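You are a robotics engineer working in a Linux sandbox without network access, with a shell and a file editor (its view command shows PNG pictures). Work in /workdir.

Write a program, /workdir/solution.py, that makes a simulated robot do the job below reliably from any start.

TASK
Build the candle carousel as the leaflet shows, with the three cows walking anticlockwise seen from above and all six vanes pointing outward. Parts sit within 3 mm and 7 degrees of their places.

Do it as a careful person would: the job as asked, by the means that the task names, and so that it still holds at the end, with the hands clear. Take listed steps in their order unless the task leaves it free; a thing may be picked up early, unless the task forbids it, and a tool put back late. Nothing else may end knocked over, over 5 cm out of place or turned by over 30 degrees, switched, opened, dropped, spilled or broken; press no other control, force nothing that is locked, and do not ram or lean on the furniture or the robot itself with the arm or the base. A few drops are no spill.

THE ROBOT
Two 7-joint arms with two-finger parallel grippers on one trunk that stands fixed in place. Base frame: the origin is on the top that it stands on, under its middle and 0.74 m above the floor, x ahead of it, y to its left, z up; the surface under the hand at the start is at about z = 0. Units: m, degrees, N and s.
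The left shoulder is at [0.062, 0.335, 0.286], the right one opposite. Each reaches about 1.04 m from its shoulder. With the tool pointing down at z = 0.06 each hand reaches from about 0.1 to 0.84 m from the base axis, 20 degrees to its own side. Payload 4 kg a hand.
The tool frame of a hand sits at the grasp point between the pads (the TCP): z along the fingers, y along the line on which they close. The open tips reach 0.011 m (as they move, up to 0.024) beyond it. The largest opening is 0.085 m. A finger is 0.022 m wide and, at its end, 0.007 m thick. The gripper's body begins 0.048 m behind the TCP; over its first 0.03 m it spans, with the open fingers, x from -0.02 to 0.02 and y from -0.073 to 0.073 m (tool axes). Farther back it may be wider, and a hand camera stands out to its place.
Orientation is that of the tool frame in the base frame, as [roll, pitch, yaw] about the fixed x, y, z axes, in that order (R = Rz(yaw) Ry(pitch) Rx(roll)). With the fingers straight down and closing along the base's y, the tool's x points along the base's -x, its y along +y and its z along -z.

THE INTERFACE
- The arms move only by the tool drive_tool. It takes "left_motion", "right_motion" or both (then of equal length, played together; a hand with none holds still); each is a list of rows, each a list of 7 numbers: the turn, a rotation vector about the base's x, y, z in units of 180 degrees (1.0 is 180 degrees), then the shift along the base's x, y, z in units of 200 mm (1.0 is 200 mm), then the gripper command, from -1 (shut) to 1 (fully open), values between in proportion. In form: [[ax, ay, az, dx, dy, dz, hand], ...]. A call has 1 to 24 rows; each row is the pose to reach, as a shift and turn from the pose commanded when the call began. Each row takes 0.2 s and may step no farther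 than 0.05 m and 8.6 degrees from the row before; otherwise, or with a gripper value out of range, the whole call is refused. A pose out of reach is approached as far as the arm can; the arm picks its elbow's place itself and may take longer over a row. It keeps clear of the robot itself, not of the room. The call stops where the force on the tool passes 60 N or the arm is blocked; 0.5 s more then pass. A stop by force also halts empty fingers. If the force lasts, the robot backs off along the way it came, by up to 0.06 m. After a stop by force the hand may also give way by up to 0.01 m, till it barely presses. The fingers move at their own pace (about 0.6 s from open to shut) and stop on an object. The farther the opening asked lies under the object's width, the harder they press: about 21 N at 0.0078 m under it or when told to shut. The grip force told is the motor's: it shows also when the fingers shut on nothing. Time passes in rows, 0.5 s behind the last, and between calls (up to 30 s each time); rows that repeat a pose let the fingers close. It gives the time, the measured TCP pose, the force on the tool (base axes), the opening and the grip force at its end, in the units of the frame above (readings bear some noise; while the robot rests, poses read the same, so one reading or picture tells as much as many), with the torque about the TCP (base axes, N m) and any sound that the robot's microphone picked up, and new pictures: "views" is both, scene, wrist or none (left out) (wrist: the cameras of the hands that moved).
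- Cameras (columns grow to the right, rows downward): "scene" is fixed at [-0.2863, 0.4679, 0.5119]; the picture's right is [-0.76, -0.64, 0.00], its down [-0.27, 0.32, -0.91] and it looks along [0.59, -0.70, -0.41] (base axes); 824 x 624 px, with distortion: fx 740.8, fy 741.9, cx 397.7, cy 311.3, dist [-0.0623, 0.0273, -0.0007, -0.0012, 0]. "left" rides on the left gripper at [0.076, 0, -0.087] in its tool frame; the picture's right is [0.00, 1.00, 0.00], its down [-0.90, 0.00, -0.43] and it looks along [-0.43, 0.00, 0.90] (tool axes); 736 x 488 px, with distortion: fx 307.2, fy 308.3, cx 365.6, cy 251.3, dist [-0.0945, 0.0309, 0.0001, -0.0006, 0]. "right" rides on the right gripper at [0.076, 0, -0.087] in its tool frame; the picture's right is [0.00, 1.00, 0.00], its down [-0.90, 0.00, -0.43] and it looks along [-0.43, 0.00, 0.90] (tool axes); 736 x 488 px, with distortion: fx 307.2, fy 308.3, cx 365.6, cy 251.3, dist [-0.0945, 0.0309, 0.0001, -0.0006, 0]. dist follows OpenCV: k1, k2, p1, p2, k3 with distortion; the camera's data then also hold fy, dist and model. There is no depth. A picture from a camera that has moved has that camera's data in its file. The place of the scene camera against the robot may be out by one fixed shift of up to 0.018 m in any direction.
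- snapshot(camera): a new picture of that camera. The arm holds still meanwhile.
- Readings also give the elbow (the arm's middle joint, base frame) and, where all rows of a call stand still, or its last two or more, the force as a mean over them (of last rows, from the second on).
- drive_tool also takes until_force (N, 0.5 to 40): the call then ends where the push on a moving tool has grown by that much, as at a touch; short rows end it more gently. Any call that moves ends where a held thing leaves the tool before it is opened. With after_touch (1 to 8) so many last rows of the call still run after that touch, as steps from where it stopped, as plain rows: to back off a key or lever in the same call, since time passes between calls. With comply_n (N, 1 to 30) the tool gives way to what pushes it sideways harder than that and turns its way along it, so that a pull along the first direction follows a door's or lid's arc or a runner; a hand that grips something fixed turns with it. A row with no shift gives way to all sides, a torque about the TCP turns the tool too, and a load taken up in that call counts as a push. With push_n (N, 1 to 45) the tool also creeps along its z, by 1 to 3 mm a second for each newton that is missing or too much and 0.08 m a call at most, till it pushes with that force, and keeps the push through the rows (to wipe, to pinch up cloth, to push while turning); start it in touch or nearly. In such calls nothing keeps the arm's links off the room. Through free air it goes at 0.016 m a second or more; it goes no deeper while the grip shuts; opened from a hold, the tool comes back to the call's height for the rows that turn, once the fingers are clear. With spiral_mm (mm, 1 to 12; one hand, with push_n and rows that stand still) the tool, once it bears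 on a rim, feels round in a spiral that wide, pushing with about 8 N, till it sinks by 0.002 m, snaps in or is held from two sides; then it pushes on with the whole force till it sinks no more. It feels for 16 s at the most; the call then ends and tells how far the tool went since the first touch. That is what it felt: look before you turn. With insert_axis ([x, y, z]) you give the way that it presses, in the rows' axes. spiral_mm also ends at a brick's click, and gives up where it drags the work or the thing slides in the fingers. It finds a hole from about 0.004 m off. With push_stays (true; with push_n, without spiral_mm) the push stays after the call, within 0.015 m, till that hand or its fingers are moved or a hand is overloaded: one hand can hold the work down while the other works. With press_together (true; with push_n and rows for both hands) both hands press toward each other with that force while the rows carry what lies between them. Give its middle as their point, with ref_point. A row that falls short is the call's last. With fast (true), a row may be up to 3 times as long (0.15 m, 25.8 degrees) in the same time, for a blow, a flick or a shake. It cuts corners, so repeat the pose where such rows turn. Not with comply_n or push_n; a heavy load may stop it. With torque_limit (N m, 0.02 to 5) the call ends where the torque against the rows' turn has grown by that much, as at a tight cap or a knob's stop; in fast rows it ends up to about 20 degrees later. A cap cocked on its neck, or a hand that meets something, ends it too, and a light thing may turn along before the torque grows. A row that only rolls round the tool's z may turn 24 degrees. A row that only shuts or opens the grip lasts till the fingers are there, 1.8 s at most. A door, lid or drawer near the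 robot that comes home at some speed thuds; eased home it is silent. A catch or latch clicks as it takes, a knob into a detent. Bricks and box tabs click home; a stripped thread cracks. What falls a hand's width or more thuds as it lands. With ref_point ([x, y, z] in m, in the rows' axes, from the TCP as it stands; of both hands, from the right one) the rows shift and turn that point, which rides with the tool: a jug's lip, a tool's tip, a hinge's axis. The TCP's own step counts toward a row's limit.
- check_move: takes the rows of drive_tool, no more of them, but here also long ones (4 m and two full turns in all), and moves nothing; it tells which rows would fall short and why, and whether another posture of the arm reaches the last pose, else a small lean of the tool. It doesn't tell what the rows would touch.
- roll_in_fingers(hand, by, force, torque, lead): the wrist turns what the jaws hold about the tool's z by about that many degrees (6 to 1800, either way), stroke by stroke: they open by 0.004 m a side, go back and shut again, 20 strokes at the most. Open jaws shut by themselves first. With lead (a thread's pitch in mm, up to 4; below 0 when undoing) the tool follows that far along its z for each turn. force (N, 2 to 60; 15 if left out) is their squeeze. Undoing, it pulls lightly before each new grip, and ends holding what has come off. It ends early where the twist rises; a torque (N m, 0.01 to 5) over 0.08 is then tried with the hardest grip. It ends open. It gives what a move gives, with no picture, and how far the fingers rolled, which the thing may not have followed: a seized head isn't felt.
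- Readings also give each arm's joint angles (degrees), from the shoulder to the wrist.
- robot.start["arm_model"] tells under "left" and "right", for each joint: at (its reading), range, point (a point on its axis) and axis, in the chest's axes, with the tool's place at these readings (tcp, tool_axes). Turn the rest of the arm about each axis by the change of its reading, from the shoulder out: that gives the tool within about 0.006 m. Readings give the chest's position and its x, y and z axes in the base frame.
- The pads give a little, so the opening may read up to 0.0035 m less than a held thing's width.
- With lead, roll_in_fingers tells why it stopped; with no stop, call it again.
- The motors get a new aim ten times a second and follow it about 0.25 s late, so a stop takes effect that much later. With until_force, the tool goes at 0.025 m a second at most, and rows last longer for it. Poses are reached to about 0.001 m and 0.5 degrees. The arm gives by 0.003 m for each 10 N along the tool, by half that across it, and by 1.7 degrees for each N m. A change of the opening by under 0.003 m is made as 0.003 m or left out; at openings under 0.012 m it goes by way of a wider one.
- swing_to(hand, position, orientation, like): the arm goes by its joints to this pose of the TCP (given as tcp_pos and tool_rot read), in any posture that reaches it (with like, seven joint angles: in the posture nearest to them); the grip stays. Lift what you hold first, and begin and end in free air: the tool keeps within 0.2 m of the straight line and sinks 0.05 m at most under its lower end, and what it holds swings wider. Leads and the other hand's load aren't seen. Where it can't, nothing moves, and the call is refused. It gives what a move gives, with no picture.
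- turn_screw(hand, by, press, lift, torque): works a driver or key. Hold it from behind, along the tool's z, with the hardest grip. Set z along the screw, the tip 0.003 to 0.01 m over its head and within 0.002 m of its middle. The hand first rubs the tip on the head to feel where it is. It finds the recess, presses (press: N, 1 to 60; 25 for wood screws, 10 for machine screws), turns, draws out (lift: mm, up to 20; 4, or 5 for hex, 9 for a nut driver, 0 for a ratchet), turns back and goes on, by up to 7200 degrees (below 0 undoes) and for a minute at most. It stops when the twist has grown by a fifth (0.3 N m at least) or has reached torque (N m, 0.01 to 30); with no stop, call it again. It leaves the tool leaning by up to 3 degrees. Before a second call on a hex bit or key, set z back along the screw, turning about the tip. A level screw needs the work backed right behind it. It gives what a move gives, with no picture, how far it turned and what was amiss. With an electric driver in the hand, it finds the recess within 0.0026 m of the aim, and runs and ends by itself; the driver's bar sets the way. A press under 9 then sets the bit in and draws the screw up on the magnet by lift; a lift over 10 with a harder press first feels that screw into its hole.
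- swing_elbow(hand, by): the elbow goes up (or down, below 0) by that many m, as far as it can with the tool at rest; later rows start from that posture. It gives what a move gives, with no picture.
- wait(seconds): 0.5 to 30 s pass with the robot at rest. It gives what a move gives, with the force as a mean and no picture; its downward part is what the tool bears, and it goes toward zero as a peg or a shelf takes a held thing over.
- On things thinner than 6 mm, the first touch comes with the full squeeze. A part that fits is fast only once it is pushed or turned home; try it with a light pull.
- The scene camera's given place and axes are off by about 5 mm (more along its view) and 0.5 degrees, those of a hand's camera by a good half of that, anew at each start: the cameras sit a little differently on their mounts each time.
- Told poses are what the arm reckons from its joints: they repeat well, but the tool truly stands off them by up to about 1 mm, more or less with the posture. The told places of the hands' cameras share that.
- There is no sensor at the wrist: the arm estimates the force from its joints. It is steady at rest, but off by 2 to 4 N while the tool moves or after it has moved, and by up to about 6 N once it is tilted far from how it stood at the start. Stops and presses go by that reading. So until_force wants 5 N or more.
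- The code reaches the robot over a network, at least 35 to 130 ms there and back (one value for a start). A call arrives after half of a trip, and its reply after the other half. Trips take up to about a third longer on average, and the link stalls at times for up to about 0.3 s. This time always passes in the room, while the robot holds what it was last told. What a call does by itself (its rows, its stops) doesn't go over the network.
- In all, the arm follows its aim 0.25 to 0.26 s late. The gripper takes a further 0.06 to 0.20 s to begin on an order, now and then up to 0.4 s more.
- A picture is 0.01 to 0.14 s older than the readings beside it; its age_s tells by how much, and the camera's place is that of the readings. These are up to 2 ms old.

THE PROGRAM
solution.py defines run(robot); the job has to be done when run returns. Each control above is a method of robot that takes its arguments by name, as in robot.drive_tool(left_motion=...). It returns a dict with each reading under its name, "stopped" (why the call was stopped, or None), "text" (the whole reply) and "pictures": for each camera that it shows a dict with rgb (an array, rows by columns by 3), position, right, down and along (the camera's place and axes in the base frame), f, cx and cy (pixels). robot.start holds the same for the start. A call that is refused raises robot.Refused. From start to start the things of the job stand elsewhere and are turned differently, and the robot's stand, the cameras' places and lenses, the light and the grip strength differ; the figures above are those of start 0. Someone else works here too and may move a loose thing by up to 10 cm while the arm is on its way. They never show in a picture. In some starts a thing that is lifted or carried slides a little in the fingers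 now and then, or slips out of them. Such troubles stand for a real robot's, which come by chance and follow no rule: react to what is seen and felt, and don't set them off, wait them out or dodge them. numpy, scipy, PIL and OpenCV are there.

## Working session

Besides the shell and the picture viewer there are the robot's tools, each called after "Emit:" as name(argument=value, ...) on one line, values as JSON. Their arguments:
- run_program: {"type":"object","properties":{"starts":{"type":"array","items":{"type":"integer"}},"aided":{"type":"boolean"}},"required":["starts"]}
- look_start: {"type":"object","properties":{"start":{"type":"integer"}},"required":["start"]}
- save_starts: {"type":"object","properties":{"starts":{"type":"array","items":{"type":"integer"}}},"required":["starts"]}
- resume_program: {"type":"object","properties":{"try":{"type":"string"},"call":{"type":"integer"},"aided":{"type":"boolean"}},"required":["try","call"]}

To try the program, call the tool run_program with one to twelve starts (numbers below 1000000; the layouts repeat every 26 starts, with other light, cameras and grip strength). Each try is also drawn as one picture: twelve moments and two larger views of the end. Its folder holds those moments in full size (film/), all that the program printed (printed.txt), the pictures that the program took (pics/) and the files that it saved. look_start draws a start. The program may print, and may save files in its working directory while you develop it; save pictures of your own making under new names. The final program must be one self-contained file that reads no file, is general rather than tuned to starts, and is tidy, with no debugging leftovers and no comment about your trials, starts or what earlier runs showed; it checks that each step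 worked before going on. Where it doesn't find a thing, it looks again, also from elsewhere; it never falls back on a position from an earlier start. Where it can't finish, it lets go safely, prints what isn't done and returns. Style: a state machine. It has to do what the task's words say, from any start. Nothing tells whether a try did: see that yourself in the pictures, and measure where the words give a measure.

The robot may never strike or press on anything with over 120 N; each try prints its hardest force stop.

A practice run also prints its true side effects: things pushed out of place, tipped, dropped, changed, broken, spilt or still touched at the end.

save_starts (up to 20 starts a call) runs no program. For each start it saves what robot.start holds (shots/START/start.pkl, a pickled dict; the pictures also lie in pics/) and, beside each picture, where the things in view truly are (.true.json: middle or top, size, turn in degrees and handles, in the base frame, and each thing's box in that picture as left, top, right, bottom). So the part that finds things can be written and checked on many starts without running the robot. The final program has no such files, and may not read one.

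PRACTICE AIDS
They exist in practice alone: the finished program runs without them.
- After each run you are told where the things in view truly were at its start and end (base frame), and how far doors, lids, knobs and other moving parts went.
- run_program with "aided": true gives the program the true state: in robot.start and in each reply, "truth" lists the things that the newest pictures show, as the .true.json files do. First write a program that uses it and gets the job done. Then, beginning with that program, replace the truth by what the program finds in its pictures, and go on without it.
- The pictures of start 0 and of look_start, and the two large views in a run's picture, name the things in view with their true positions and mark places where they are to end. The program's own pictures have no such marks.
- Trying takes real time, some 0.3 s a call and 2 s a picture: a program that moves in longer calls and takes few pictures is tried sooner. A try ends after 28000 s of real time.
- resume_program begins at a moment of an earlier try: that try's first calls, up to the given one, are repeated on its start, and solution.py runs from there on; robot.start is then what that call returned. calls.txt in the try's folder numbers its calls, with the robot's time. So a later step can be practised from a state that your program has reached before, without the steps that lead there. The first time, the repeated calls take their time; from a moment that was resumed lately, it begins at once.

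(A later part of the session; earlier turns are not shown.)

Emit:
run_program(starts=[235,246,251,259,237,261,263,266,268,271,275,284])

```text
start 235: the program ran to its end; ended at 6931 s after 4127 calls; force stops 0; side effects: none; picture: runs/028_start235/film.png
truly, at the start (base frame, m): carousel base middle [0.282, -0.08, 0.009], turned -90.0 degrees; carousel platter middle [0.32, 0.11, 0.077], turned -58.0 degrees; wooden cow middle [0.338, -0.182, 0.016], turned 161.0 degrees; wooden cow middle [0.211, -0.211, 0.02], turned -163.0 degrees; wooden cow middle [0.36, -0.401, 0.02], turned 25.0 degrees; carousel pillar middle [0.436, -0.27, 0.082], turned -85.0 degrees; carousel candle middle [0.297, -0.298, 0.045], turned -90.0 degrees; carousel pillar middle [0.442, -0.326, 0.082], turned -85.0 degrees; carousel candle middle [0.357, -0.298, 0.045], turned -90.0 degrees; carousel crossbar middle [0.439, 0.231, 0.006], turned 32.0 degrees; carousel hub middle [0.146, 0.043, 0.013], turned -74.0 degrees; carousel vane middle [0.476, 0.22, 0.017], turned -43.0 degrees; carousel vane middle [0.377, -0.036, 0.007], turned 88.0 degrees; carousel vane middle [0.16, 0.182, 0.01], turned 87.0 degrees; carousel vane middle [0.443, -0.047, 0.029], turned 0.0 degrees; carousel vane middle [0.443, -0.11, 0.029], turned 0.0 degrees
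truly, at the end (base frame, m): carousel base middle [0.277, -0.075, 0.009], turned -90.0 degrees; carousel platter middle [0.277, -0.075, 0.087], turned -53.0 degrees; wooden cow middle [0.306, -0.086, 0.044], turned 67.0 degrees; wooden cow middle [0.272, -0.045, 0.044], turned -173.0 degrees; wooden cow middle [0.253, -0.094, 0.044], turned -52.0 degrees; carousel pillar middle [0.277, -0.006, 0.076], turned -81.0 degrees; carousel candle middle [0.208, -0.075, 0.039], turned 55.0 degrees; carousel pillar middle [0.277, -0.144, 0.076], turned 6.0 degrees; carousel candle middle [0.347, -0.075, 0.039], turned -146.0 degrees; carousel crossbar middle [0.277, -0.075, 0.139], turned -90.0 degrees; carousel hub middle [0.277, -0.075, 0.167], turned -90.0 degrees; carousel vane middle [0.277, -0.129, 0.181], turned -90.0 degrees; carousel vane middle [0.324, -0.05, 0.184], turned 30.0 degrees; carousel vane middle [0.231, -0.102, 0.182], turned -151.0 degrees; carousel vane middle [0.232, -0.049, 0.184], turned 150.0 degrees; carousel vane middle [0.323, -0.103, 0.182], turned -30.0 degrees
Setback: the cow slipped in the left hand.
Setback: the candle slipped in the left hand.
Setback: the right hand met something.
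Setback: the crossbar does not go in.
Setback: the hub slipped in the left hand.
Setback: the vane does not sit in its place.
Setback: the vane cannot be built in as it is held.
Setback: the vane does not sit in its place.
Setback: the vane cannot be made out.
Setback: the vane cannot be made out.
Setback: the vane cannot be made out.
Setback: the vane is not where it was expected.
Setback: the hub does not go in.
Setback: the hub does not go in.
Setback: the hub does not go in.
Setback: the vane cannot be made out.
Setback: the vane does not go in.
Setback: the left hand met something.
Setback: the vane does not sit in its place.
Setback: the vane slipped in the right hand.
Setback: the right hand is not clear of the things round it.
Not built in: 1 x vane
built 15 troubles 21 calls 4122 real 10183 MB 314

start 246: the program ran to its end; ended at 3422 s after 1729 calls; force stops 0; side effects: none; picture: runs/028_start246/film.png
truly, at the start (base frame, m): carousel base middle [0.282, -0.098, 0.009], turned -94.0 degrees; carousel platter middle [0.109, 0.18, 0.076], turned 53.0 degrees; wooden cow middle [0.261, 0.046, 0.02], turned -24.0 degrees; wooden cow middle [0.264, -0.361, 0.02], turned -63.0 degrees; wooden cow middle [0.158, -0.05, 0.02], turned 80.0 degrees; carousel pillar middle [0.415, -0.246, 0.082], turned -126.0 degrees; carousel candle middle [0.227, -0.319, 0.045], turned -84.0 degrees; carousel pillar middle [0.381, -0.291, 0.082], turned -126.0 degrees; carousel candle middle [0.287, -0.314, 0.045], turned -84.0 degrees; carousel crossbar middle [0.343, 0.146, 0.006], turned -79.0 degrees; carousel hub middle [0.088, -0.126, 0.013], turned 158.0 degrees; carousel vane middle [0.354, 0.165, 0.011], turned 170.0 degrees; carousel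 vane middle [0.347, -0.03, 0.019], turned -106.0 degrees; carousel vane middle [0.156, 0.035, 0.01], turned 170.0 degrees; carousel vane middle [0.203, -0.149, 0.011], turned 93.0 degrees; carousel vane middle [0.321, -0.152, 0.023], turned 122.0 degrees
truly, at the end (base frame, m): carousel base middle [0.282, -0.098, 0.009], turned -94.0 degrees; carousel platter middle [0.283, -0.098, 0.087], turned 87.0 degrees; wooden cow middle [0.268, -0.071, 0.044], turned -153.0 degrees; wooden cow middle [0.267, -0.124, 0.044], turned -32.0 degrees; wooden cow middle [0.313, -0.098, 0.044], turned 87.0 degrees; carousel pillar middle [0.278, -0.167, 0.076], turned 161.0 degrees; carousel candle middle [0.351, -0.102, 0.039], turned -59.0 degrees; carousel pillar middle [0.287, -0.029, 0.076], turned 19.0 degrees; carousel candle middle [0.214, -0.094, 0.039], turned -38.0 degrees; carousel crossbar middle [0.283, -0.098, 0.139], turned 86.0 degrees; carousel hub middle [0.283, -0.098, 0.167], turned -155.0 degrees; carousel vane middle [0.235, -0.12, 0.183], turned -155.0 degrees; carousel vane middle [0.239, -0.068, 0.183], turned 145.0 degrees; carousel vane middle [0.279, -0.151, 0.183], turned -95.0 degrees; carousel vane middle [0.287, -0.045, 0.183], turned 85.0 degrees; carousel vane middle [0.326, -0.128, 0.183], turned -35.0 degrees
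Setback: the vane slipped in the left hand.
Setback: the pillar slipped in the left hand.
Setback: the candle slipped in the left hand.
Setback: no candle can be reached.
Setback: no candle can be reached.
Setback: no candle can be reached.
Setback: no candle can be reached.
Setback: no candle can be reached.
Setback: no candle can be reached.
Setback: no candle can be reached.
The carousel is built.
built 16 troubles 10 calls 1728 real 4712 MB 302

start 251: the program ran to its end; ended at 2868 s after 1545 calls; force stops 0; side effects: none; picture: runs/028_start251/film.png
truly, at the start (base frame, m): carousel base middle [0.267, -0.094, 0.009], turned -87.0 degrees; carousel platter middle [0.186, 0.149, 0.078], turned -144.0 degrees; wooden cow middle [0.213, -0.3, 0.02], turned 25.0 degrees; wooden cow middle [0.378, -0.139, 0.022], turned 40.0 degrees; wooden cow middle [0.243, -0.212, 0.007], turned 124.0 degrees; carousel pillar middle [0.439, -0.259, 0.082], turned -98.0 degrees; carousel candle middle [0.297, -0.298, 0.045], turned -90.0 degrees; carousel pillar middle [0.431, -0.314, 0.082], turned -98.0 degrees; carousel candle middle [0.357, -0.298, 0.045], turned -90.0 degrees; carousel crossbar middle [0.357, 0.161, 0.006], turned -85.0 degrees; carousel hub middle [0.12, -0.11, 0.013], turned 60.0 degrees; carousel vane middle [0.442, 0.239, 0.01], turned 135.0 degrees; carousel vane middle [0.378, 0.21, 0.017], turned -50.0 degrees; carousel vane middle [0.26, -0.022, 0.023], turned -139.0 degrees; carousel vane middle [0.343, -0.018, 0.01], turned -85.0 degrees; carousel vane middle [0.301, -0.367, 0.01], turned 96.0 degrees
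truly, at the end (base frame, m): carousel base middle [0.267, -0.094, 0.009], turned -87.0 degrees; carousel platter middle [0.267, -0.094, 0.087], turned -82.0 degrees; wooden cow middle [0.237, -0.1, 0.044], turned -82.0 degrees; wooden cow middle [0.278, -0.065, 0.044], turned 158.0 degrees; wooden cow middle [0.287, -0.118, 0.044], turned 38.0 degrees; carousel pillar middle [0.271, -0.163, 0.076], turned 176.0 degrees; carousel candle middle [0.198, -0.098, 0.039], turned -142.0 degrees; carousel pillar middle [0.263, -0.025, 0.076], turned 56.0 degrees; carousel candle middle [0.336, -0.09, 0.039], turned -22.0 degrees; carousel crossbar middle [0.267, -0.094, 0.139], turned -87.0 degrees; carousel hub middle [0.267, -0.094, 0.167], turned -27.0 degrees; carousel vane middle [0.314, -0.118, 0.183], turned -27.0 degrees; carousel vane middle [0.223, -0.123, 0.183], turned -147.0 degrees; carousel vane middle [0.27, -0.147, 0.183], turned -87.0 degrees; carousel vane middle [0.22, -0.07, 0.183], turned 153.0 degrees; carousel vane middle [0.265, -0.041, 0.183], turned 93.0 degrees
Setback: the pillar slipped in the right hand.
Setback: the candle slipped in the left hand.
Setback: the left hand shut to 0 mm instead of 14.
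Setback: the hub slipped in the left hand.
The carousel is built.
built 16 troubles 4 calls 1545 real 4260 MB 313

start 259: the program ran to its end; ended at 2833 s after 1566 calls; force stops 0; side effects: none; picture: runs/028_start259/film.png
truly, at the start (base frame, m): carousel base middle [0.282, -0.08, 0.009], turned -90.0 degrees; carousel platter middle [0.082, 0.184, 0.076], turned 41.0 degrees; wooden cow middle [0.146, -0.195, 0.02], turned -122.0 degrees; wooden cow middle [0.204, -0.198, 0.02], turned -34.0 degrees; wooden cow middle [0.178, -0.333, 0.019], turned 44.0 degrees; carousel pillar middle [0.449, -0.278, 0.082], turned -103.0 degrees; carousel candle middle [0.282, -0.342, 0.045], turned -98.0 degrees; carousel pillar middle [0.437, -0.333, 0.082], turned -103.0 degrees; carousel candle middle [0.342, -0.35, 0.045], turned -98.0 degrees; carousel crossbar middle [0.332, 0.121, 0.006], turned -100.0 degrees; carousel hub middle [0.107, -0.032, 0.013], turned 25.0 degrees; carousel vane middle [0.417, 0.215, 0.01], turned -133.0 degrees; carousel vane middle [0.347, -0.042, 0.023], turned 160.0 degrees; carousel vane middle [0.367, 0.09, 0.007], turned 67.0 degrees; carousel vane middle [0.229, 0.024, 0.01], turned -29.0 degrees; carousel vane middle [0.208, -0.179, 0.009], turned -13.0 degrees
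truly, at the end (base frame, m): carousel base middle [0.282, -0.08, 0.009], turned -90.0 degrees; carousel platter middle [0.282, -0.08, 0.087], turned 147.0 degrees; wooden cow middle [0.251, -0.079, 0.044], turned -93.0 degrees; wooden cow middle [0.298, -0.054, 0.044], turned 146.0 degrees; wooden cow middle [0.297, -0.107, 0.044], turned 27.0 degrees; carousel pillar middle [0.282, -0.011, 0.076], turned 77.0 degrees; carousel candle middle [0.213, -0.08, 0.039], turned 23.0 degrees; carousel pillar middle [0.282, -0.149, 0.076], turned -40.0 degrees; carousel candle middle [0.351, -0.08, 0.039], turned -34.0 degrees; carousel crossbar middle [0.282, -0.08, 0.139], turned -90.0 degrees; carousel hub middle [0.282, -0.08, 0.167], turned 31.0 degrees; carousel vane middle [0.237, -0.108, 0.183], turned -149.0 degrees; carousel vane middle [0.235, -0.055, 0.183], turned 151.0 degrees; carousel vane middle [0.327, -0.052, 0.183], turned 31.0 degrees; carousel vane middle [0.328, -0.105, 0.183], turned -29.0 degrees; carousel vane middle [0.28, -0.027, 0.183], turned 91.0 degrees
Setback: the vane slipped in the left hand.
Setback: the crossbar slipped in the left hand.
Setback: the right hand shut to 0 mm instead of 12.
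Setback: the crossbar is not where it was expected.
Setback: the left hand shut to 0 mm instead of 54.
Setback: the hub slipped in the left hand.
The carousel is built.
built 16 troubles 6 calls 1560 real 3778 MB 309

start 237: the program ran to its end; ended at 2327 s after 1491 calls; force stops 0; side effects: none; picture: runs/028_start237/film.png
truly, at the start (base frame, m): carousel base middle [0.282, -0.18, 0.009], turned -90.0 degrees; carousel platter middle [0.309, 0.099, 0.081], turned -80.0 degrees; wooden cow middle [0.149, -0.29, 0.02], turned 122.0 degrees; wooden cow middle [0.224, -0.444, 0.02], turned -13.0 degrees; wooden cow middle [0.17, -0.18, 0.02], turned 48.0 degrees; carousel pillar middle [0.438, -0.389, 0.082], turned -90.0 degrees; carousel candle middle [0.297, -0.398, 0.045], turned -90.0 degrees; carousel pillar middle [0.438, -0.445, 0.082], turned -90.0 degrees; carousel candle middle [0.357, -0.398, 0.045], turned -90.0 degrees; carousel crossbar middle [0.335, 0.02, 0.006], turned -88.0 degrees; carousel hub middle [0.082, -0.139, 0.013], turned -36.0 degrees; carousel vane middle [0.416, -0.01, 0.029], turned -15.0 degrees; carousel vane middle [0.442, 0.093, 0.01], turned -21.0 degrees; carousel vane middle [0.289, -0.087, 0.014], turned -98.0 degrees; carousel vane middle [0.451, -0.122, 0.029], turned 118.0 degrees; carousel vane middle [0.345, -0.456, 0.01], turned 180.0 degrees
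truly, at the end (base frame, m): carousel base middle [0.281, -0.179, 0.009], turned -90.0 degrees; carousel platter middle [0.282, -0.179, 0.087], turned -148.0 degrees; wooden cow middle [0.312, -0.177, 0.044], turned 91.0 degrees; wooden cow middle [0.265, -0.153, 0.044], turned -148.0 degrees; wooden cow middle [0.268, -0.206, 0.044], turned -29.0 degrees; carousel pillar middle [0.282, -0.248, 0.076], turned -129.0 degrees; carousel candle middle [0.213, -0.179, 0.039], turned -31.0 degrees; carousel pillar middle [0.281, -0.11, 0.076], turned -1.0 degrees; carousel candle middle [0.351, -0.179, 0.039], turned -31.0 degrees; carousel crossbar middle [0.282, -0.179, 0.139], turned 90.0 degrees; carousel hub middle [0.282, -0.179, 0.167], turned 89.0 degrees; carousel vane middle [0.281, -0.232, 0.183], turned -91.0 degrees; carousel vane middle [0.237, -0.151, 0.183], turned 149.0 degrees; carousel vane middle [0.236, -0.205, 0.183], turned -151.0 degrees; carousel vane middle [0.328, -0.153, 0.183], turned 29.0 degrees; carousel vane middle [0.327, -0.206, 0.183], turned -31.0 degrees
Setback: the vane slipped in the left hand.
Setback: the pillar slipped in the right hand.
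Setback: the hub slipped in the left hand.
The carousel is built.
built 16 troubles 3 calls 1488 real 3464 MB 294

start 261: the program ran to its end; ended at 2932 s after 1593 calls; force stops 0; side effects: none; picture: runs/028_start261/film.png
truly, at the start (base frame, m): carousel base middle [0.282, -0.08, 0.009], turned -90.0 degrees; carousel platter middle [0.32, 0.11, 0.077], turned -58.0 degrees; wooden cow middle [0.338, -0.182, 0.016], turned 161.0 degrees; wooden cow middle [0.211, -0.211, 0.02], turned -163.0 degrees; wooden cow middle [0.36, -0.401, 0.02], turned 25.0 degrees; carousel pillar middle [0.436, -0.27, 0.082], turned -85.0 degrees; carousel candle middle [0.297, -0.298, 0.045], turned -90.0 degrees; carousel pillar middle [0.442, -0.326, 0.082], turned -85.0 degrees; carousel candle middle [0.357, -0.298, 0.045], turned -90.0 degrees; carousel crossbar middle [0.439, 0.231, 0.006], turned 32.0 degrees; carousel hub middle [0.146, 0.043, 0.013], turned -74.0 degrees; carousel vane middle [0.476, 0.221, 0.017], turned -43.0 degrees; carousel vane middle [0.377, -0.036, 0.007], turned 88.0 degrees; carousel vane middle [0.16, 0.182, 0.01], turned 87.0 degrees; carousel vane middle [0.444, -0.047, 0.029], turned 0.0 degrees; carousel vane middle [0.444, -0.11, 0.029], turned 0.0 degrees
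truly, at the end (base frame, m): carousel base middle [0.282, -0.08, 0.009], turned -90.0 degrees; carousel platter middle [0.282, -0.08, 0.087], turned -90.0 degrees; wooden cow middle [0.297, -0.053, 0.044], turned 150.0 degrees; wooden cow middle [0.251, -0.081, 0.044], turned -91.0 degrees; wooden cow middle [0.299, -0.107, 0.044], turned 30.0 degrees; carousel pillar middle [0.282, -0.011, 0.076], turned -151.0 degrees; carousel candle middle [0.213, -0.08, 0.039], turned 146.0 degrees; carousel pillar middle [0.282, -0.149, 0.076], turned 37.0 degrees; carousel candle middle [0.351, -0.08, 0.039], turned -91.0 degrees; carousel crossbar middle [0.282, -0.08, 0.139], turned 90.0 degrees; carousel hub middle [0.282, -0.08, 0.167], turned -32.0 degrees; carousel vane middle [0.329, -0.055, 0.183], turned 28.0 degrees; carousel vane middle [0.281, -0.133, 0.183], turned -91.0 degrees; carousel vane middle [0.327, -0.108, 0.183], turned -32.0 degrees; carousel vane middle [0.235, -0.105, 0.183], turned -152.0 degrees
Setback: the vane slipped in the left hand.
Setback: the cow slipped in the left hand.
Setback: the candle slipped in the left hand.
Setback: the right arm did not get where it was sent.
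Setback: the left hand met something.
The carousel is built.
built 16 troubles 5 calls 1591 real 4159 MB 309

start 263: the program ran to its end; ended at 1716 s after 1118 calls; force stops 0; side effects: none; picture: runs/028_start263/film.png
truly, at the start (base frame, m): carousel base middle [0.282, -0.18, 0.009], turned -90.0 degrees; carousel platter middle [0.309, 0.099, 0.081], turned -80.0 degrees; wooden cow middle [0.149, -0.29, 0.02], turned 122.0 degrees; wooden cow middle [0.224, -0.444, 0.02], turned -13.0 degrees; wooden cow middle [0.17, -0.18, 0.02], turned 48.0 degrees; carousel pillar middle [0.438, -0.389, 0.082], turned -90.0 degrees; carousel candle middle [0.297, -0.398, 0.045], turned -90.0 degrees; carousel pillar middle [0.438, -0.445, 0.082], turned -90.0 degrees; carousel candle middle [0.357, -0.398, 0.045], turned -90.0 degrees; carousel crossbar middle [0.335, 0.02, 0.006], turned -88.0 degrees; carousel hub middle [0.082, -0.139, 0.013], turned -36.0 degrees; carousel vane middle [0.416, -0.01, 0.029], turned -15.0 degrees; carousel vane middle [0.442, 0.093, 0.01], turned -21.0 degrees; carousel vane middle [0.289, -0.087, 0.014], turned -98.0 degrees; carousel vane middle [0.451, -0.122, 0.029], turned 118.0 degrees; carousel vane middle [0.345, -0.456, 0.01], turned 180.0 degrees
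truly, at the end (base frame, m): carousel base middle [0.282, -0.18, 0.009], turned -90.0 degrees; carousel platter middle [0.282, -0.18, 0.087], turned -146.0 degrees; wooden cow middle [0.313, -0.177, 0.044], turned 93.0 degrees; wooden cow middle [0.264, -0.155, 0.044], turned -146.0 degrees; wooden cow middle [0.269, -0.209, 0.044], turned -26.0 degrees; carousel pillar middle [0.282, -0.111, 0.076], turned -31.0 degrees; carousel candle middle [0.213, -0.18, 0.039], turned -60.0 degrees; carousel pillar middle [0.282, -0.249, 0.076], turned -62.0 degrees; carousel candle middle [0.351, -0.18, 0.039], turned -149.0 degrees; carousel crossbar middle [0.282, -0.18, 0.139], turned 90.0 degrees; carousel hub middle [0.282, -0.18, 0.167], turned 31.0 degrees; carousel vane middle [0.328, -0.206, 0.183], turned -29.0 degrees; carousel vane middle [0.328, -0.153, 0.183], turned 31.0 degrees; carousel vane middle [0.236, -0.207, 0.183], turned -149.0 degrees; carousel vane middle [0.281, -0.127, 0.183], turned 91.0 degrees; carousel vane middle [0.236, -0.154, 0.183], turned 151.0 degrees
Setback: the vane slipped in the left hand.
The carousel is built.
built 16 troubles 1 calls 1114 real 2552 MB 294

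start 266: the program ran to its end; ended at 2491 s after 1362 calls; force stops 0; side effects: none; picture: runs/028_start266/film.png
truly, at the start (base frame, m): carousel base middle [0.282, -0.13, 0.009], turned -90.0 degrees; carousel platter middle [0.228, 0.164, 0.091], turned -169.0 degrees; wooden cow middle [0.139, -0.221, 0.02], turned 38.0 degrees; wooden cow middle [0.309, -0.406, 0.02], turned 1.0 degrees; wooden cow middle [0.221, -0.374, 0.02], turned -151.0 degrees; carousel pillar middle [0.436, -0.348, 0.082], turned -74.0 degrees; carousel candle middle [0.297, -0.348, 0.045], turned -90.0 degrees; carousel pillar middle [0.451, -0.402, 0.082], turned -74.0 degrees; carousel candle middle [0.357, -0.348, 0.045], turned -90.0 degrees; carousel crossbar middle [0.401, 0.148, 0.006], turned 4.0 degrees; carousel hub middle [0.119, 0.008, 0.013], turned 10.0 degrees; carousel vane middle [0.434, 0.139, 0.02], turned -115.0 degrees; carousel vane middle [0.303, -0.028, 0.007], turned -32.0 degrees; carousel vane middle [0.398, -0.171, 0.03], turned 10.0 degrees; carousel vane middle [0.341, 0.056, 0.009], turned -17.0 degrees; carousel vane middle [0.155, -0.153, 0.01], turned -72.0 degrees
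truly, at the end (base frame, m): carousel base middle [0.282, -0.13, 0.009], turned -90.0 degrees; carousel platter middle [0.282, -0.13, 0.087], turned -148.0 degrees; wooden cow middle [0.265, -0.104, 0.044], turned -148.0 degrees; wooden cow middle [0.313, -0.127, 0.044], turned 92.0 degrees; wooden cow middle [0.268, -0.157, 0.044], turned -28.0 degrees; carousel pillar middle [0.282, -0.199, 0.076], turned -163.0 degrees; carousel candle middle [0.213, -0.13, 0.039], turned 90.0 degrees; carousel pillar middle [0.282, -0.061, 0.076], turned 16.0 degrees; carousel candle middle [0.351, -0.13, 0.039], turned 90.0 degrees; carousel crossbar middle [0.282, -0.13, 0.139], turned 90.0 degrees; carousel hub middle [0.282, -0.13, 0.167], turned 92.0 degrees; carousel vane middle [0.237, -0.158, 0.183], turned -148.0 degrees; carousel vane middle [0.281, -0.077, 0.183], turned 92.0 degrees; carousel vane middle [0.236, -0.105, 0.183], turned 152.0 degrees; carousel vane middle [0.329, -0.155, 0.183], turned -28.0 degrees; carousel vane middle [0.283, -0.183, 0.183], turned -88.0 degrees
Setback: the vane slipped in the left hand.
Setback: the cow slipped in the right hand.
Setback: the pillar slipped in the right hand.
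Setback: the left hand shut to 10 mm instead of 15.
The carousel is built.
built 16 troubles 4 calls 1362 real 3455 MB 302

start 268: the program ran to its end; ended at 2524 s after 1336 calls; force stops 0; side effects: none; picture: runs/028_start268/film.png
truly, at the start (base frame, m): carousel base middle [0.282, -0.08, 0.009], turned -90.0 degrees; carousel platter middle [0.247, 0.164, 0.081], turned -5.0 degrees; wooden cow middle [0.123, -0.068, 0.02], turned -12.0 degrees; wooden cow middle [0.363, -0.148, 0.02], turned 119.0 degrees; wooden cow middle [0.369, -0.356, 0.02], turned -106.0 degrees; carousel pillar middle [0.429, -0.264, 0.082], turned -86.0 degrees; carousel candle middle [0.265, -0.296, 0.045], turned -90.0 degrees; carousel pillar middle [0.433, -0.32, 0.082], turned -86.0 degrees; carousel candle middle [0.325, -0.297, 0.045], turned -90.0 degrees; carousel crossbar middle [0.398, 0.214, 0.006], turned -170.0 degrees; carousel hub middle [0.131, 0.035, 0.013], turned -172.0 degrees; carousel vane middle [0.444, 0.142, 0.029], turned 0.0 degrees; carousel vane middle [0.375, 0.054, 0.007], turned -113.0 degrees; carousel vane middle [0.356, 0.259, 0.01], turned 8.0 degrees; carousel vane middle [0.392, -0.045, 0.019], turned -36.0 degrees; carousel vane middle [0.136, -0.198, 0.01], turned -149.0 degrees
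truly, at the end (base frame, m): carousel base middle [0.282, -0.08, 0.009], turned -90.0 degrees; carousel platter middle [0.282, -0.08, 0.087], turned -31.0 degrees; wooden cow middle [0.266, -0.054, 0.044], turned -151.0 degrees; wooden cow middle [0.313, -0.079, 0.044], turned 89.0 degrees; wooden cow middle [0.267, -0.107, 0.044], turned -31.0 degrees; carousel pillar middle [0.282, -0.149, 0.076], turned -118.0 degrees; carousel candle middle [0.213, -0.08, 0.039], turned 120.0 degrees; carousel pillar middle [0.282, -0.011, 0.076], turned 93.0 degrees; carousel candle middle [0.351, -0.08, 0.039], turned -34.0 degrees; carousel crossbar middle [0.282, -0.08, 0.139], turned -90.0 degrees; carousel hub middle [0.282, -0.08, 0.167], turned -152.0 degrees; carousel vane middle [0.281, -0.133, 0.183], turned -92.0 degrees; carousel vane middle [0.284, -0.027, 0.183], turned 88.0 degrees; carousel vane middle [0.235, -0.105, 0.183], turned -152.0 degrees; carousel vane middle [0.329, -0.055, 0.183], turned 28.0 degrees; carousel vane middle [0.237, -0.053, 0.183], turned 148.0 degrees
Setback: the cow slipped in the left hand.
Setback: the candle slipped in the left hand.
Setback: the left hand shut to 0 mm instead of 54.
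Setback: the vane slipped in the left hand.
The carousel is built.
built 16 troubles 4 calls 1336 real 3711 MB 317

start 271: the program ran to its end; ended at 2758 s after 1437 calls; force stops 0; side effects: none; picture: runs/028_start271/film.png
truly, at the start (base frame, m): carousel base middle [0.264, -0.089, 0.009], turned -89.0 degrees; carousel platter middle [0.235, 0.201, 0.091], turned 68.0 degrees; wooden cow middle [0.213, -0.344, 0.02], turned -154.0 degrees; wooden cow middle [0.39, -0.373, 0.02], turned 170.0 degrees; wooden cow middle [0.505, -0.331, 0.02], turned -108.0 degrees; carousel pillar middle [0.427, -0.258, 0.082], turned -87.0 degrees; carousel candle middle [0.292, -0.326, 0.045], turned -89.0 degrees; carousel pillar middle [0.429, -0.314, 0.082], turned -87.0 degrees; carousel candle middle [0.352, -0.324, 0.045], turned -89.0 degrees; carousel crossbar middle [0.339, 0.113, 0.006], turned -88.0 degrees; carousel hub middle [0.124, 0.075, 0.013], turned -146.0 degrees; carousel vane middle [0.462, 0.205, 0.01], turned -95.0 degrees; carousel vane middle [0.15, -0.032, 0.007], turned -175.0 degrees; carousel vane middle [0.36, 0.182, 0.011], turned 161.0 degrees; carousel vane middle [0.373, 0.068, 0.007], turned 68.0 degrees; carousel vane middle [0.4, -0.066, 0.029], turned -79.0 degrees
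truly, at the end (base frame, m): carousel base middle [0.265, -0.089, 0.009], turned -89.0 degrees; carousel platter middle [0.265, -0.089, 0.087], turned 91.0 degrees; wooden cow middle [0.248, -0.064, 0.044], turned -149.0 degrees; wooden cow middle [0.251, -0.117, 0.044], turned -29.0 degrees; wooden cow middle [0.296, -0.088, 0.044], turned 91.0 degrees; carousel pillar middle [0.265, -0.158, 0.076], turned -89.0 degrees; carousel candle middle [0.334, -0.089, 0.039], turned -29.0 degrees; carousel pillar middle [0.264, -0.02, 0.076], turned 61.0 degrees; carousel candle middle [0.195, -0.09, 0.039], turned -1.0 degrees; carousel crossbar middle [0.264, -0.089, 0.139], turned -89.0 degrees; carousel hub middle [0.265, -0.089, 0.167], turned 150.0 degrees; carousel vane middle [0.265, -0.036, 0.183], turned 90.0 degrees; carousel vane middle [0.219, -0.116, 0.183], turned -150.0 degrees; carousel vane middle [0.219, -0.063, 0.183], turned 150.0 degrees; carousel vane middle [0.31, -0.116, 0.183], turned -30.0 degrees; carousel vane middle [0.265, -0.142, 0.183], turned -90.0 degrees
Setback: the platter slipped in the left hand.
Setback: the left hand shut to 0 mm instead of 8.
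Setback: the candle slipped in the right hand.
Setback: the candle does not sit in its place.
Setback: the crossbar slipped in the left hand.
Setback: no crossbar was found.
The carousel is built.
built 16 troubles 6 calls 1434 real 3944 MB 316

start 275: the program ran to its end; ended at 2230 s after 1241 calls; force stops 0; side effects: none; picture: runs/028_start275/film.png
truly, at the start (base frame, m): carousel base middle [0.282, -0.08, 0.009], turned -90.0 degrees; carousel platter middle [0.128, 0.198, 0.077], turned -143.0 degrees; wooden cow middle [0.259, 0.033, 0.02], turned 176.0 degrees; wooden cow middle [0.482, -0.366, 0.02], turned 134.0 degrees; wooden cow middle [0.345, 0.073, 0.02], turned 12.0 degrees; carousel pillar middle [0.453, -0.236, 0.082], turned -99.0 degrees; carousel candle middle [0.262, -0.323, 0.045], turned -113.0 degrees; carousel pillar middle [0.444, -0.291, 0.082], turned -99.0 degrees; carousel candle middle [0.317, -0.347, 0.045], turned -113.0 degrees; carousel crossbar middle [0.341, 0.166, 0.006], turned 106.0 degrees; carousel hub middle [0.139, -0.013, 0.013], turned -173.0 degrees; carousel vane middle [0.376, 0.182, 0.007], turned 86.0 degrees; carousel vane middle [0.444, 0.079, 0.029], turned 0.0 degrees; carousel vane middle [0.444, 0.016, 0.029], turned 0.0 degrees; carousel vane middle [0.483, 0.241, 0.007], turned 49.0 degrees; carousel vane middle [0.163, -0.127, 0.01], turned -68.0 degrees
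truly, at the end (base frame, m): carousel base middle [0.282, -0.08, 0.009], turned -90.0 degrees; carousel platter middle [0.282, -0.08, 0.087], turned 35.0 degrees; wooden cow middle [0.294, -0.051, 0.044], turned 155.0 degrees; wooden cow middle [0.301, -0.105, 0.044], turned 35.0 degrees; wooden cow middle [0.251, -0.084, 0.044], turned -83.0 degrees; carousel pillar middle [0.282, -0.149, 0.076], turned -159.0 degrees; carousel candle middle [0.213, -0.08, 0.039], turned -162.0 degrees; carousel pillar middle [0.282, -0.011, 0.076], turned -167.0 degrees; carousel candle middle [0.351, -0.08, 0.039], turned 36.0 degrees; carousel crossbar middle [0.282, -0.08, 0.139], turned 90.0 degrees; carousel hub middle [0.282, -0.08, 0.167], turned 152.0 degrees; carousel vane middle [0.284, -0.133, 0.183], turned -88.0 degrees; carousel vane middle [0.281, -0.027, 0.183], turned 92.0 degrees; carousel vane middle [0.329, -0.105, 0.183], turned -28.0 degrees; carousel vane middle [0.327, -0.052, 0.183], turned 32.0 degrees; carousel vane middle [0.237, -0.108, 0.183], turned -148.0 degrees
Setback: the pillar slipped in the right hand.
Setback: the candle slipped in the left hand.
Setback: the hub slipped in the right hand.
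The carousel is built.
built 16 troubles 3 calls 1240 real 3289 MB 313

start 284: the program ran to its end; ended at 2126 s after 1268 calls; force stops 0; side effects: none; picture: runs/028_start284/film.png
truly, at the start (base frame, m): carousel base middle [0.276, -0.087, 0.009], turned -90.0 degrees; carousel platter middle [0.129, 0.121, 0.079], turned 77.0 degrees; wooden cow middle [0.201, -0.168, 0.02], turned -160.0 degrees; wooden cow middle [0.246, -0.369, 0.02], turned 111.0 degrees; wooden cow middle [0.206, 0.021, 0.02], turned 2.0 degrees; carousel pillar middle [0.445, -0.249, 0.082], turned -80.0 degrees; carousel candle middle [0.308, -0.309, 0.045], turned -87.0 degrees; carousel pillar middle [0.456, -0.304, 0.082], turned -80.0 degrees; carousel candle middle [0.368, -0.306, 0.045], turned -87.0 degrees; carousel crossbar middle [0.34, 0.117, 0.006], turned -93.0 degrees; carousel hub middle [0.098, 0.005, 0.013], turned 20.0 degrees; carousel vane middle [0.407, 0.225, 0.01], turned 163.0 degrees; carousel vane middle [0.373, 0.085, 0.023], turned -12.0 degrees; carousel vane middle [0.383, -0.084, 0.009], turned -98.0 degrees; carousel vane middle [0.443, -0.047, 0.029], turned 0.0 degrees; carousel vane middle [0.497, 0.199, 0.01], turned 98.0 degrees
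truly, at the end (base frame, m): carousel base middle [0.276, -0.087, 0.009], turned -90.0 degrees; carousel platter middle [0.276, -0.087, 0.087], turned 90.0 degrees; wooden cow middle [0.261, -0.114, 0.044], turned -30.0 degrees; wooden cow middle [0.26, -0.061, 0.044], turned -150.0 degrees; wooden cow middle [0.307, -0.086, 0.044], turned 90.0 degrees; carousel pillar middle [0.276, -0.156, 0.076], turned -80.0 degrees; carousel candle middle [0.345, -0.086, 0.039], turned -117.0 degrees; carousel pillar middle [0.276, -0.018, 0.076], turned 123.0 degrees; carousel candle middle [0.207, -0.087, 0.039], turned -162.0 degrees; carousel crossbar middle [0.276, -0.087, 0.139], turned -90.0 degrees; carousel hub middle [0.276, -0.087, 0.167], turned 30.0 degrees; carousel vane middle [0.275, -0.14, 0.183], turned -90.0 degrees; carousel vane middle [0.23, -0.113, 0.183], turned -150.0 degrees; carousel vane middle [0.23, -0.06, 0.183], turned 150.0 degrees; carousel vane middle [0.322, -0.113, 0.183], turned -30.0 degrees; carousel vane middle [0.322, -0.06, 0.183], turned 30.0 degrees
Setback: the pillar slipped in the right hand.
Setback: the candle slipped in the left hand.
Setback: the right hand shut to 0 mm instead of 6.
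The carousel is built.
built 16 troubles 3 calls 1263 real 3090 MB 314
```

```bash
cd /workdir && export OPENBLAS_NUM_THREADS=1 && cat dev/ends.py && ls runs/028_start246/pics | tail -5 && ls runs/026_start223/pics | tail -3 && cat runs/026_start223/pics/$(ls runs/026_start223/pics | grep json | tail -1) | head -c 600
```

```text
# montage: the finished carousel in the last wrist picture that sees it best, per start
import sys;exec(open('/workdir/dev/lib.py').read())
tiles=[]
for d in sorted(glob.glob(f'/workdir/runs/{sys.argv[1]}_start*'),key=lambda d:int(d.split('start')[1])):
    fs=sorted(glob.glob(d+'/pics/*.png'),key=lambda f:int(os.path.basename(f).split('_')[0]))[-15:]
    best=None
    for f in fs:
        p=load_pic(f);im=p['rgb'].astype(int);red=((im[...,0]>1.9*im[...,1])&(im[...,0]>90)).astype('u1')
        c=np.array([.28,-.11,.18]);uv,z=proj(p,c[None]);
        n,lab,st,cen=cv2.connectedComponentsWithStats(cv2.dilate(red,np.ones((9,9),'u1')))
        for k in range(1,n):
            u,v=cen[k];q=onplane(p,(u,v),.18)
            if norm((q-c)[:2])<.1:
                s=-norm(np.array([u-368,(v-200)*1.5]))+st[k,4]/20
                if best is None or s>best[0]: best=(s,p,int(u),int(v),norm(q-np.array(p['position'])))
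    _,p,u,v,dist=best;h=int(307*.125/dist);im=cv2.copyMakeBorder(p['rgb'],h,h,h,h,0)[v:v+2*h,u:u+2*h]
    im=cv2.resize((255*(im/255)**.75).astype('u1'),(330,330),interpolation=cv2.INTER_CUBIC);cv2.putText(im,d.split('start')[1],(5,22),0,.7,(0,255,255),2);tiles.append(im)
tiles+=[tiles[0]*0]*(-len(tiles)%4)
cv2.imwrite('/workdir/tmp/ends.png',np.vstack([np.hstack(tiles[i:i+4]) for i in range(0,len(tiles),4)])[:,:,::-1])
992_right.png
996_right.json
996_right.png
998_right.json
998_right.png
998_right.png
999_left.json
999_left.png
{"position": [0.3214, 0.2491, 0.3075], "right": [-0.8344, 0.5157, -0.1948], "down": [0.5165, 0.6077, -0.6032], "along": [-0.1927, -0.6038, -0.7734], "f": 307.2, "cx": 365.6, "cy": 251.3, "fy": 308.3, "dist": [-0.0945, 0.0309, 0.0001, -0.0006, 0], "model": "radial", "age_s": 0.029}
```

```bash
cd /workdir && grep -v -E "step|fine|CHOOSE|EXAMINE|INSERT|RELEASE|measure|sight|SQUARE|RECOVER|CARRY|PASS_ON" runs/028_start235/log.txt | awk -F'[][ ]' '$2>=850' | grep -v " rim " | cut -c1-130 | head -120
```

```text
[1029 1760s 2891r] TROUBLE the crossbar does not go in
[1086 1847s 3064r]   ENTER crossbar 0 [0. 0. 0.] IN (0.1 -0.0 27.9 / -0.2 0.3 -0.2)
[1118 1869s 3109r]   ENTER crossbar 1 [0. 0. 0.] IN (0.2 0.8 0.0 / 0.3 -0.1 0.3)
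[1122 1872s 3117r] PICK left hub at [146.9   42.73  12.13] up[0.01 0.01 1.  ] cost 0.61 w54 o68 z[ 0.  0. -1.] x[-0.87 -0.5   0.  
[1134 1895s 3140r] DROP hub left [214.94 -14.13 174.88]
[1136 1898s 3142r] TROUBLE the hub slipped in the left hand
[1138 1900s 3144r] SURVEY 
[1190 2022s 3302r] PICK right hub at [146.96  27.49  12.46] up[-0. -0. -1.] cost 4.68 w54 o68 z[-0.22  0.13  0.97] x[ 0.84 -0.48  
[1255 2154s 3487r]   ENTER hub 0 [0. 0. 0.] IN (-0.4 0.7 1.6 / 0.0 0.5 -0.0)
[1259 2158s 3498r] PICK left vane at [444.57 -47.15  28.81] up[-0.01 -0.06  1.  ] cost 1.22 w10 o24 z[ 0.  0. -1.] x[1. 0. 0.] tip
[1308 2218s 3593r]   ENTER vane 0 [0. 0. 0.] IN (-0.0 -0.1 2.9 / -1.0 1.3 0.1)
[1317 2228s 3617r] TROUBLE the vane does not sit in its place
[1317 2228s 3617r] SURVEY 
[1380 2368s 3773r] PICK right vane at [ 445.28 -110.26   26.55] up[ 0.   -0.03  1.  ] cost 1.70 w10 o24 z[ 0.  0. -1.] x[1. 0. 0.]
[1420 2453s 3879r]   ENTER vane 0 [0. 0. 0.] IN (-0.8 -0.7 -0.4 / 0.0 0.4 -0.1)
[1425 2457s 3911r] PICK left vane at [ 119.71 -157.27   10.  ] up[ 0.06 -0.97  0.25] cost 6.79 w2 o16 z[0.26 0.85 0.45] x[-0.97  0
[1527 2612s 4165r]   ENTER vane 0 [-0.52 -0.47  0.  ] IN (0.5 -0.2 0.7 / 0.3 -0.3 -0.2)
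[1531 2615s 4189r] PICK left vane at [ 202.39 -257.39    7.23] up[ 0.08 -0.96  0.27] cost 8.76 w77 o85 z[ 0.    0.97 -0.26] x[ 0. 
[1571 2723s 4312r] TROUBLE the vane cannot be built in as it is held
[1633 2837s 4484r]   ENTER vane 0 [0. 0. 0.] IN (0.5 0.8 -0.1 / -0.2 -0.3 0.1)
[1637 2841s 4491r] TROUBLE the vane does not sit in its place
[1637 2841s 4491r] SURVEY 
[1694 2975s 4617r] PICK left vane at [ 325.2  -102.69  180.87] up[-0.1  -0.01  1.  ] cost 2.52 w10 o16 z[ 0.  0. -1.] x[-1.  0.  0
[1710 3031s 4677r] TROUBLE the vane cannot be made out
[1750 3111s 4808r] TROUBLE the vane cannot be made out
[1762 3145s 4847r] TROUBLE the vane cannot be made out
[1764 3149s 4852r] LAY_DOWN 
[1779 3173s 4876r] SURVEY 
[1829 3292s 5026r] DRAG left vane at [ 121.67 -157.24    1.98] way [27.5  47.63  0.  ] cost 15.45 z[-0. -0. -1.]
[1843 3344s 5065r] PICK left vane ASIDE at [358.77  98.21  26.61] up[-0.27 -0.38  0.88] cost 0.97 w10 o24 z[ 0.  0. -1.] x[1. 0. 0
[1853 3362s 5084r] LAY_DOWN 
[1857 3368s 5094r]   STOPPED drive_tool stopped in row 5 (left hand): the force on the tool changed by as much as was asked; the c
[1860 3371s 5099r] PICK left vane ASIDE at [315.04 178.07  25.9 ] up[-0.27  0.4   0.88] cost 1.04 w10 o24 z[ 0.26  0.   -0.97] x[-
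[1862 3376s 5104r] TROUBLE the vane is not where it was expected
[1862 3376s 5104r] SURVEY 
[1912 3489s 5215r] PICK left vane ASIDE at [398.24 242.87  29.16] up[-0.05  0.02  1.  ] cost 0.76 w10 o24 z[-0.26  0.   -0.97] x[ 
[1920 3517s 5237r] LAY_DOWN 
[1935 3541s 5269r] PICK right vane ASIDE at [306.55 244.99  28.97] up[-0.05  0.    1.  ] cost 0.93 w10 o24 z[ 0.  0. -1.] x[-1.  0
[1947 3564s 5289r] LAY_DOWN 
[1962 3580s 5312r] PICK right vane ASIDE at [355.8  322.76  31.57] up[ 0.02 -0.04  1.  ] cost 1.03 w10 o24 z[ 0.  0. -1.] x[-1.  0
[1970 3599s 5329r] LAY_DOWN 
[1985 3614s 5354r] PICK right hub at [352.99 270.37  12.11] up[-0.  0. -1.] cost 4.56 w54 o68 z[0.   0.26 0.97] x[ 0.   -0.97  0.2
[2192 3807s 5702r] TROUBLE the hub does not go in
[2330 3911s 5905r] TROUBLE the hub does not go in
[2489 4030s 6145r] TROUBLE the hub does not go in
[2492 4032s 6149r] LAY_DOWN 
[2510 4060s 6180r] SURVEY 
[2567 4200s 6305r] PICK right hub at [362.45 229.59  12.11] up[ 0.01  0.   -1.  ] cost 4.70 w54 o68 z[0.22 0.13 0.97] x[ 0.84  0.4
[2625 4308s 6448r]   ENTER hub 0 [0. 0. 0.] IN (-0.8 0.2 1.0 / -0.0 -0.1 -0.3)
[2629 4312s 6478r] PICK right vane at [ 153.48 -218.87    8.51] up[ 0.07 -0.96  0.27] cost 6.66 w2 o8 z[0.26 0.85 0.45] x[-0.97  0
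[2691 4442s 6624r]   ENTER vane 0 [0. 0. 0.] IN (-0.1 -0.2 -0.1 / -0.1 0.1 0.0)
[2700 4452s 6654r] PICK right vane at [357.06  93.25   8.86] up[ 0.1  -0.97  0.24] cost 6.27 w2 o16 z[-0.    0.88  0.47] x[-1. -0.
[2714 4488s 6690r]   REFUSED swing_to {'hand': 'right', 'position': [0.37508503414018907, 0.1729121990292004, 0.09833448185221139]
[2778 4591s 6897r] TROUBLE the vane cannot be made out
[2854 4699s 7058r]   ENTER vane 0 [0. 0. 0.] IN (0.4 -0.4 -0.8 / 0.3 0.1 0.1)
[2859 4703s 7073r] PICK left vane at [ 143.27 -106.6     8.04] up[ 0.1  -0.96  0.25] cost 7.52 w77 o85 z[ 0.    0.97 -0.26] x[ 0. 
[3051 4925s 7608r] TROUBLE the vane does not go in
[3118 5024s 7773r]   ENTER vane 0 [0. 0. 0.] IN (-0.2 0.5 -0.3 / 0.1 0.0 -0.1)
[3123 5028s 7787r] PICK left vane at [160.42 182.33   9.31] up[ 0.1  -0.96  0.26] cost 7.89 w2 o8 z[-0.    0.88  0.47] x[-1. -0. -
[3131 5049s 7805r]   STOPPED drive_tool stopped in row 10 (left hand): the force on the tool changed by as much as was asked; the 
[3132 5050s 7806r]   STOPPED drive_tool stopped in row 2 (left hand): the force on the tool changed by as much as was asked; the c
[3132 5050s 7806r] TROUBLE the left hand met something
[3133 5052s 7807r] SURVEY 
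[3188 5183s 7941r] PICK right vane at [160.48 182.09   9.74] up[ 0.09 -0.96  0.26] cost 8.69 w77 o85 z[ 0.    0.97 -0.26] x[ 0.   
[3257 5301s 8105r]   ENTER vane 0 [0. 0. 0.] IN (0.1 0.6 0.4 / 0.1 0.0 0.1)
[3261 5304s 8126r] PICK left vane at [434.13 263.33   9.53] up[ 0.08 -0.97  0.25] cost 7.80 w77 o85 z[ 0.    0.97 -0.26] x[ 0.   -
[3321 5419s 8299r]   ENTER vane 0 [0. 0. 0.] IN (0.1 -0.7 -0.8 / 0.5 0.5 -0.0)
[3325 5422s 8309r] TROUBLE the vane does not sit in its place
[3325 5422s 8309r] SURVEY 
[3377 5541s 8449r] PICK left vane at [ 323.86 -102.32  181.89] up[-0.11  0.04  0.99] cost 6.64 w10 o16 z[ 0.  0. -1.] x[1. 0. 0.] 
[3416 5609s 8553r]   ENTER vane 0 [0. 0. 0.] IN (1.0 0.0 -0.6 / -0.2 -0.1 -0.0)
[3420 5612s 8576r] PICK left vane ASIDE at [145.74  40.58   7.15] up[-0.12 -0.75  0.65] cost 1.91 w77 o85 z[ 0.    0.71 -0.71] x[ 
[3433 5654s 8612r] LAY_DOWN 
[3446 5667s 8631r] PICK right vane ASIDE at [140.23  42.87   7.76] up[-0.13 -0.74  0.66] cost 3.92 w16 o30 z[ 0.5   0.68 -0.53] x[
[3459 5691s 8653r] LAY_DOWN 
[3474 5705s 8675r] PICK right vane ASIDE at [139.53  22.49   4.11] up[-0.12 -0.74  0.66] cost 8.10 w16 o30 z[ 0.5   0.68 -0.53] x[
[3480 5714s 8686r] LAY_DOWN 
[3495 5728s 8707r] PICK right vane ASIDE at [143.89  22.9    7.27] up[ 0.09 -0.96  0.26] cost 1.47 w77 o85 z[ 0.    0.97 -0.26] x[
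[3504 5745s 8725r] LAY_DOWN 
[3521 5768s 8759r] PICK right vane ASIDE at [120.    82.33   7.09] up[ 0.09 -0.96  0.26] cost 1.40 w77 o85 z[ 0.    0.97 -0.26] x[
[3527 5779s 8771r] LAY_DOWN 
[3541 5793s 8793r] PICK right vane ASIDE at [120.25  82.27   7.4 ] up[ 0.09 -0.96  0.26] cost 2.64 w2 o16 z[-0.    0.88  0.47] x[-
[3550 5809s 8810r] LAY_DOWN 
[3565 5822s 8832r] PICK right vane ASIDE at [119.85  82.84   7.35] up[ 0.09 -0.96  0.26] cost 3.50 w77 o85 z[0.   0.97 0.26] x[ 0.
[3574 5840s 8849r] LAY_DOWN 
[3589 5854s 8871r] PICK right vane ASIDE at [120.98  83.85   8.  ] up[ 0.09 -0.96  0.26] cost 3.62 w12 o18 z[0. 1. 0.] x[-1.  0.  
[3597 5872s 8889r] LAY_DOWN 
[3612 5886s 8910r] PICK right vane ASIDE at [119.24 103.66   7.17] up[ 0.08 -0.96  0.27] cost 1.44 w77 o85 z[ 0.    0.97 -0.26] x[
[3620 5902s 8926r] LAY_DOWN 
[3635 5916s 8947r] PICK right vane ASIDE at [119.52  81.88   7.37] up[ 0.09 -0.96  0.26] cost 5.38 w77 o85 z[ 0.    0.97 -0.26] x[
[3641 5926s 8958r] LAY_DOWN 
[3654 5939s 8978r] PICK right vane ASIDE at [119.83  83.08   7.37] up[ 0.08 -0.96  0.26] cost 6.66 w2 o16 z[-0.    0.88  0.47] x[-
[3663 5957s 8994r] LAY_DOWN 
[3678 5971s 9013r] PICK right vane ASIDE at [120.2   82.93   7.21] up[ 0.08 -0.96  0.27] cost 7.52 w77 o85 z[0.   0.97 0.26] x[ 0.
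[3687 5987s 9032r] LAY_DOWN 
[3701 6000s 9050r] PICK right vane ASIDE at [120.95  83.49   8.11] up[ 0.09 -0.96  0.26] cost 7.67 w12 o18 z[0. 1. 0.] x[-1.  0.  
[3709 6018s 9066r] LAY_DOWN 
[3725 6033s 9087r] PICK right vane ASIDE at [119.62 103.42   7.31] up[ 0.08 -0.96  0.27] cost 2.66 w2 o16 z[-0.    0.88  0.47] x[-
[3732 6047s 9099r] TROUBLE the vane slipped in the right hand
[3734 6050s 9101r] SURVEY 
[3784 6168s 9223r] PICK right vane ASIDE at [125.09 111.77   7.45] up[-0.13 -0.73  0.68] cost 2.02 w77 o85 z[ 0.    0.71 -0.71] x[
[3788 6204s 9249r] PICK left vane ASIDE at [123.03 112.65   4.66] up[-0.13 -0.73  0.67] cost 4.21 w16 o30 z[ 0.5   0.68 -0.53] x[ 
[3800 6232s 9272r] LAY_DOWN 
[3814 6246s 9292r] PICK right vane ASIDE at [119.85 123.74   7.62] up[-0.16 -0.71  0.69] cost 2.64 w77 o85 z[ 0.    0.71 -0.71] x[
[3820 6262s 9307r] PICK left vane ASIDE at [117.59 123.86   4.74] up[-0.13 -0.73  0.67] cost 8.15 w16 o30 z[ 0.5   0.68 -0.53] x[ 
[3831 6284s 9325r] LAY_DOWN 
[3844 6297s 9343r] PICK right vane ASIDE at [119.6  122.51   7.2 ] up[-0.15 -0.71  0.69] cost 2.49 w77 o85 z[ 0.    0.71 -0.71] x[
[3854 6318s 9361r] LAY_DOWN 
[3870 6333s 9381r] PICK right vane ASIDE at [119.9   82.6    4.48] up[-0.15 -0.73  0.67] cost 8.23 w16 o30 z[-0.26  0.76 -0.59] x[
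[3878 6350s 9397r] LAY_DOWN 
[3893 6365s 9447r] DRAG right vane at [120.66  83.28   3.58] way [-22.98 -19.28   0.  ] cost 9.16 z[ 0. -0. -1.]
[3905 6410s 9483r] PICK right vane ASIDE at [95.4  75.57  7.47] up[ 0.1  -0.96  0.25] cost 1.87 w77 o85 z[ 0.    0.97 -0.26] x[ 0.
[3914 6429s 9501r] LAY_DOWN 
[3927 6442s 9553r] DRAG right vane at [119.03  82.25   7.29] way [30.  0.  0.] cost 6.15 z[ 0. -0. -1.]
[3939 6488s 9637r] DRAG right vane at [138.68  91.88   6.19] way [ 28.19 -10.26   0.  ] cost 8.68 z[ 0.  0. -1.]
[3950 6534s 9679r] PICK right vane ASIDE at [138.76  96.12  25.52] up[-0.67  0.26 -0.69] cost 0.41 w10 o24 z[0.5  0.   0.87] x[ 0.
[3950 6534s 9679r] TROUBLE the right hand is not clear of the things round it
[3952 6541s 9684r] SURVEY 
[4003 6656s 9806r] PICK right vane ASIDE at [148.2   89.75   9.62] up[ 0.08 -0.96  0.26] cost 1.20 w77 o85 z[ 0.    0.97 -0.26] x[
[4014 6702s 9840r] LAY_DOWN 
```

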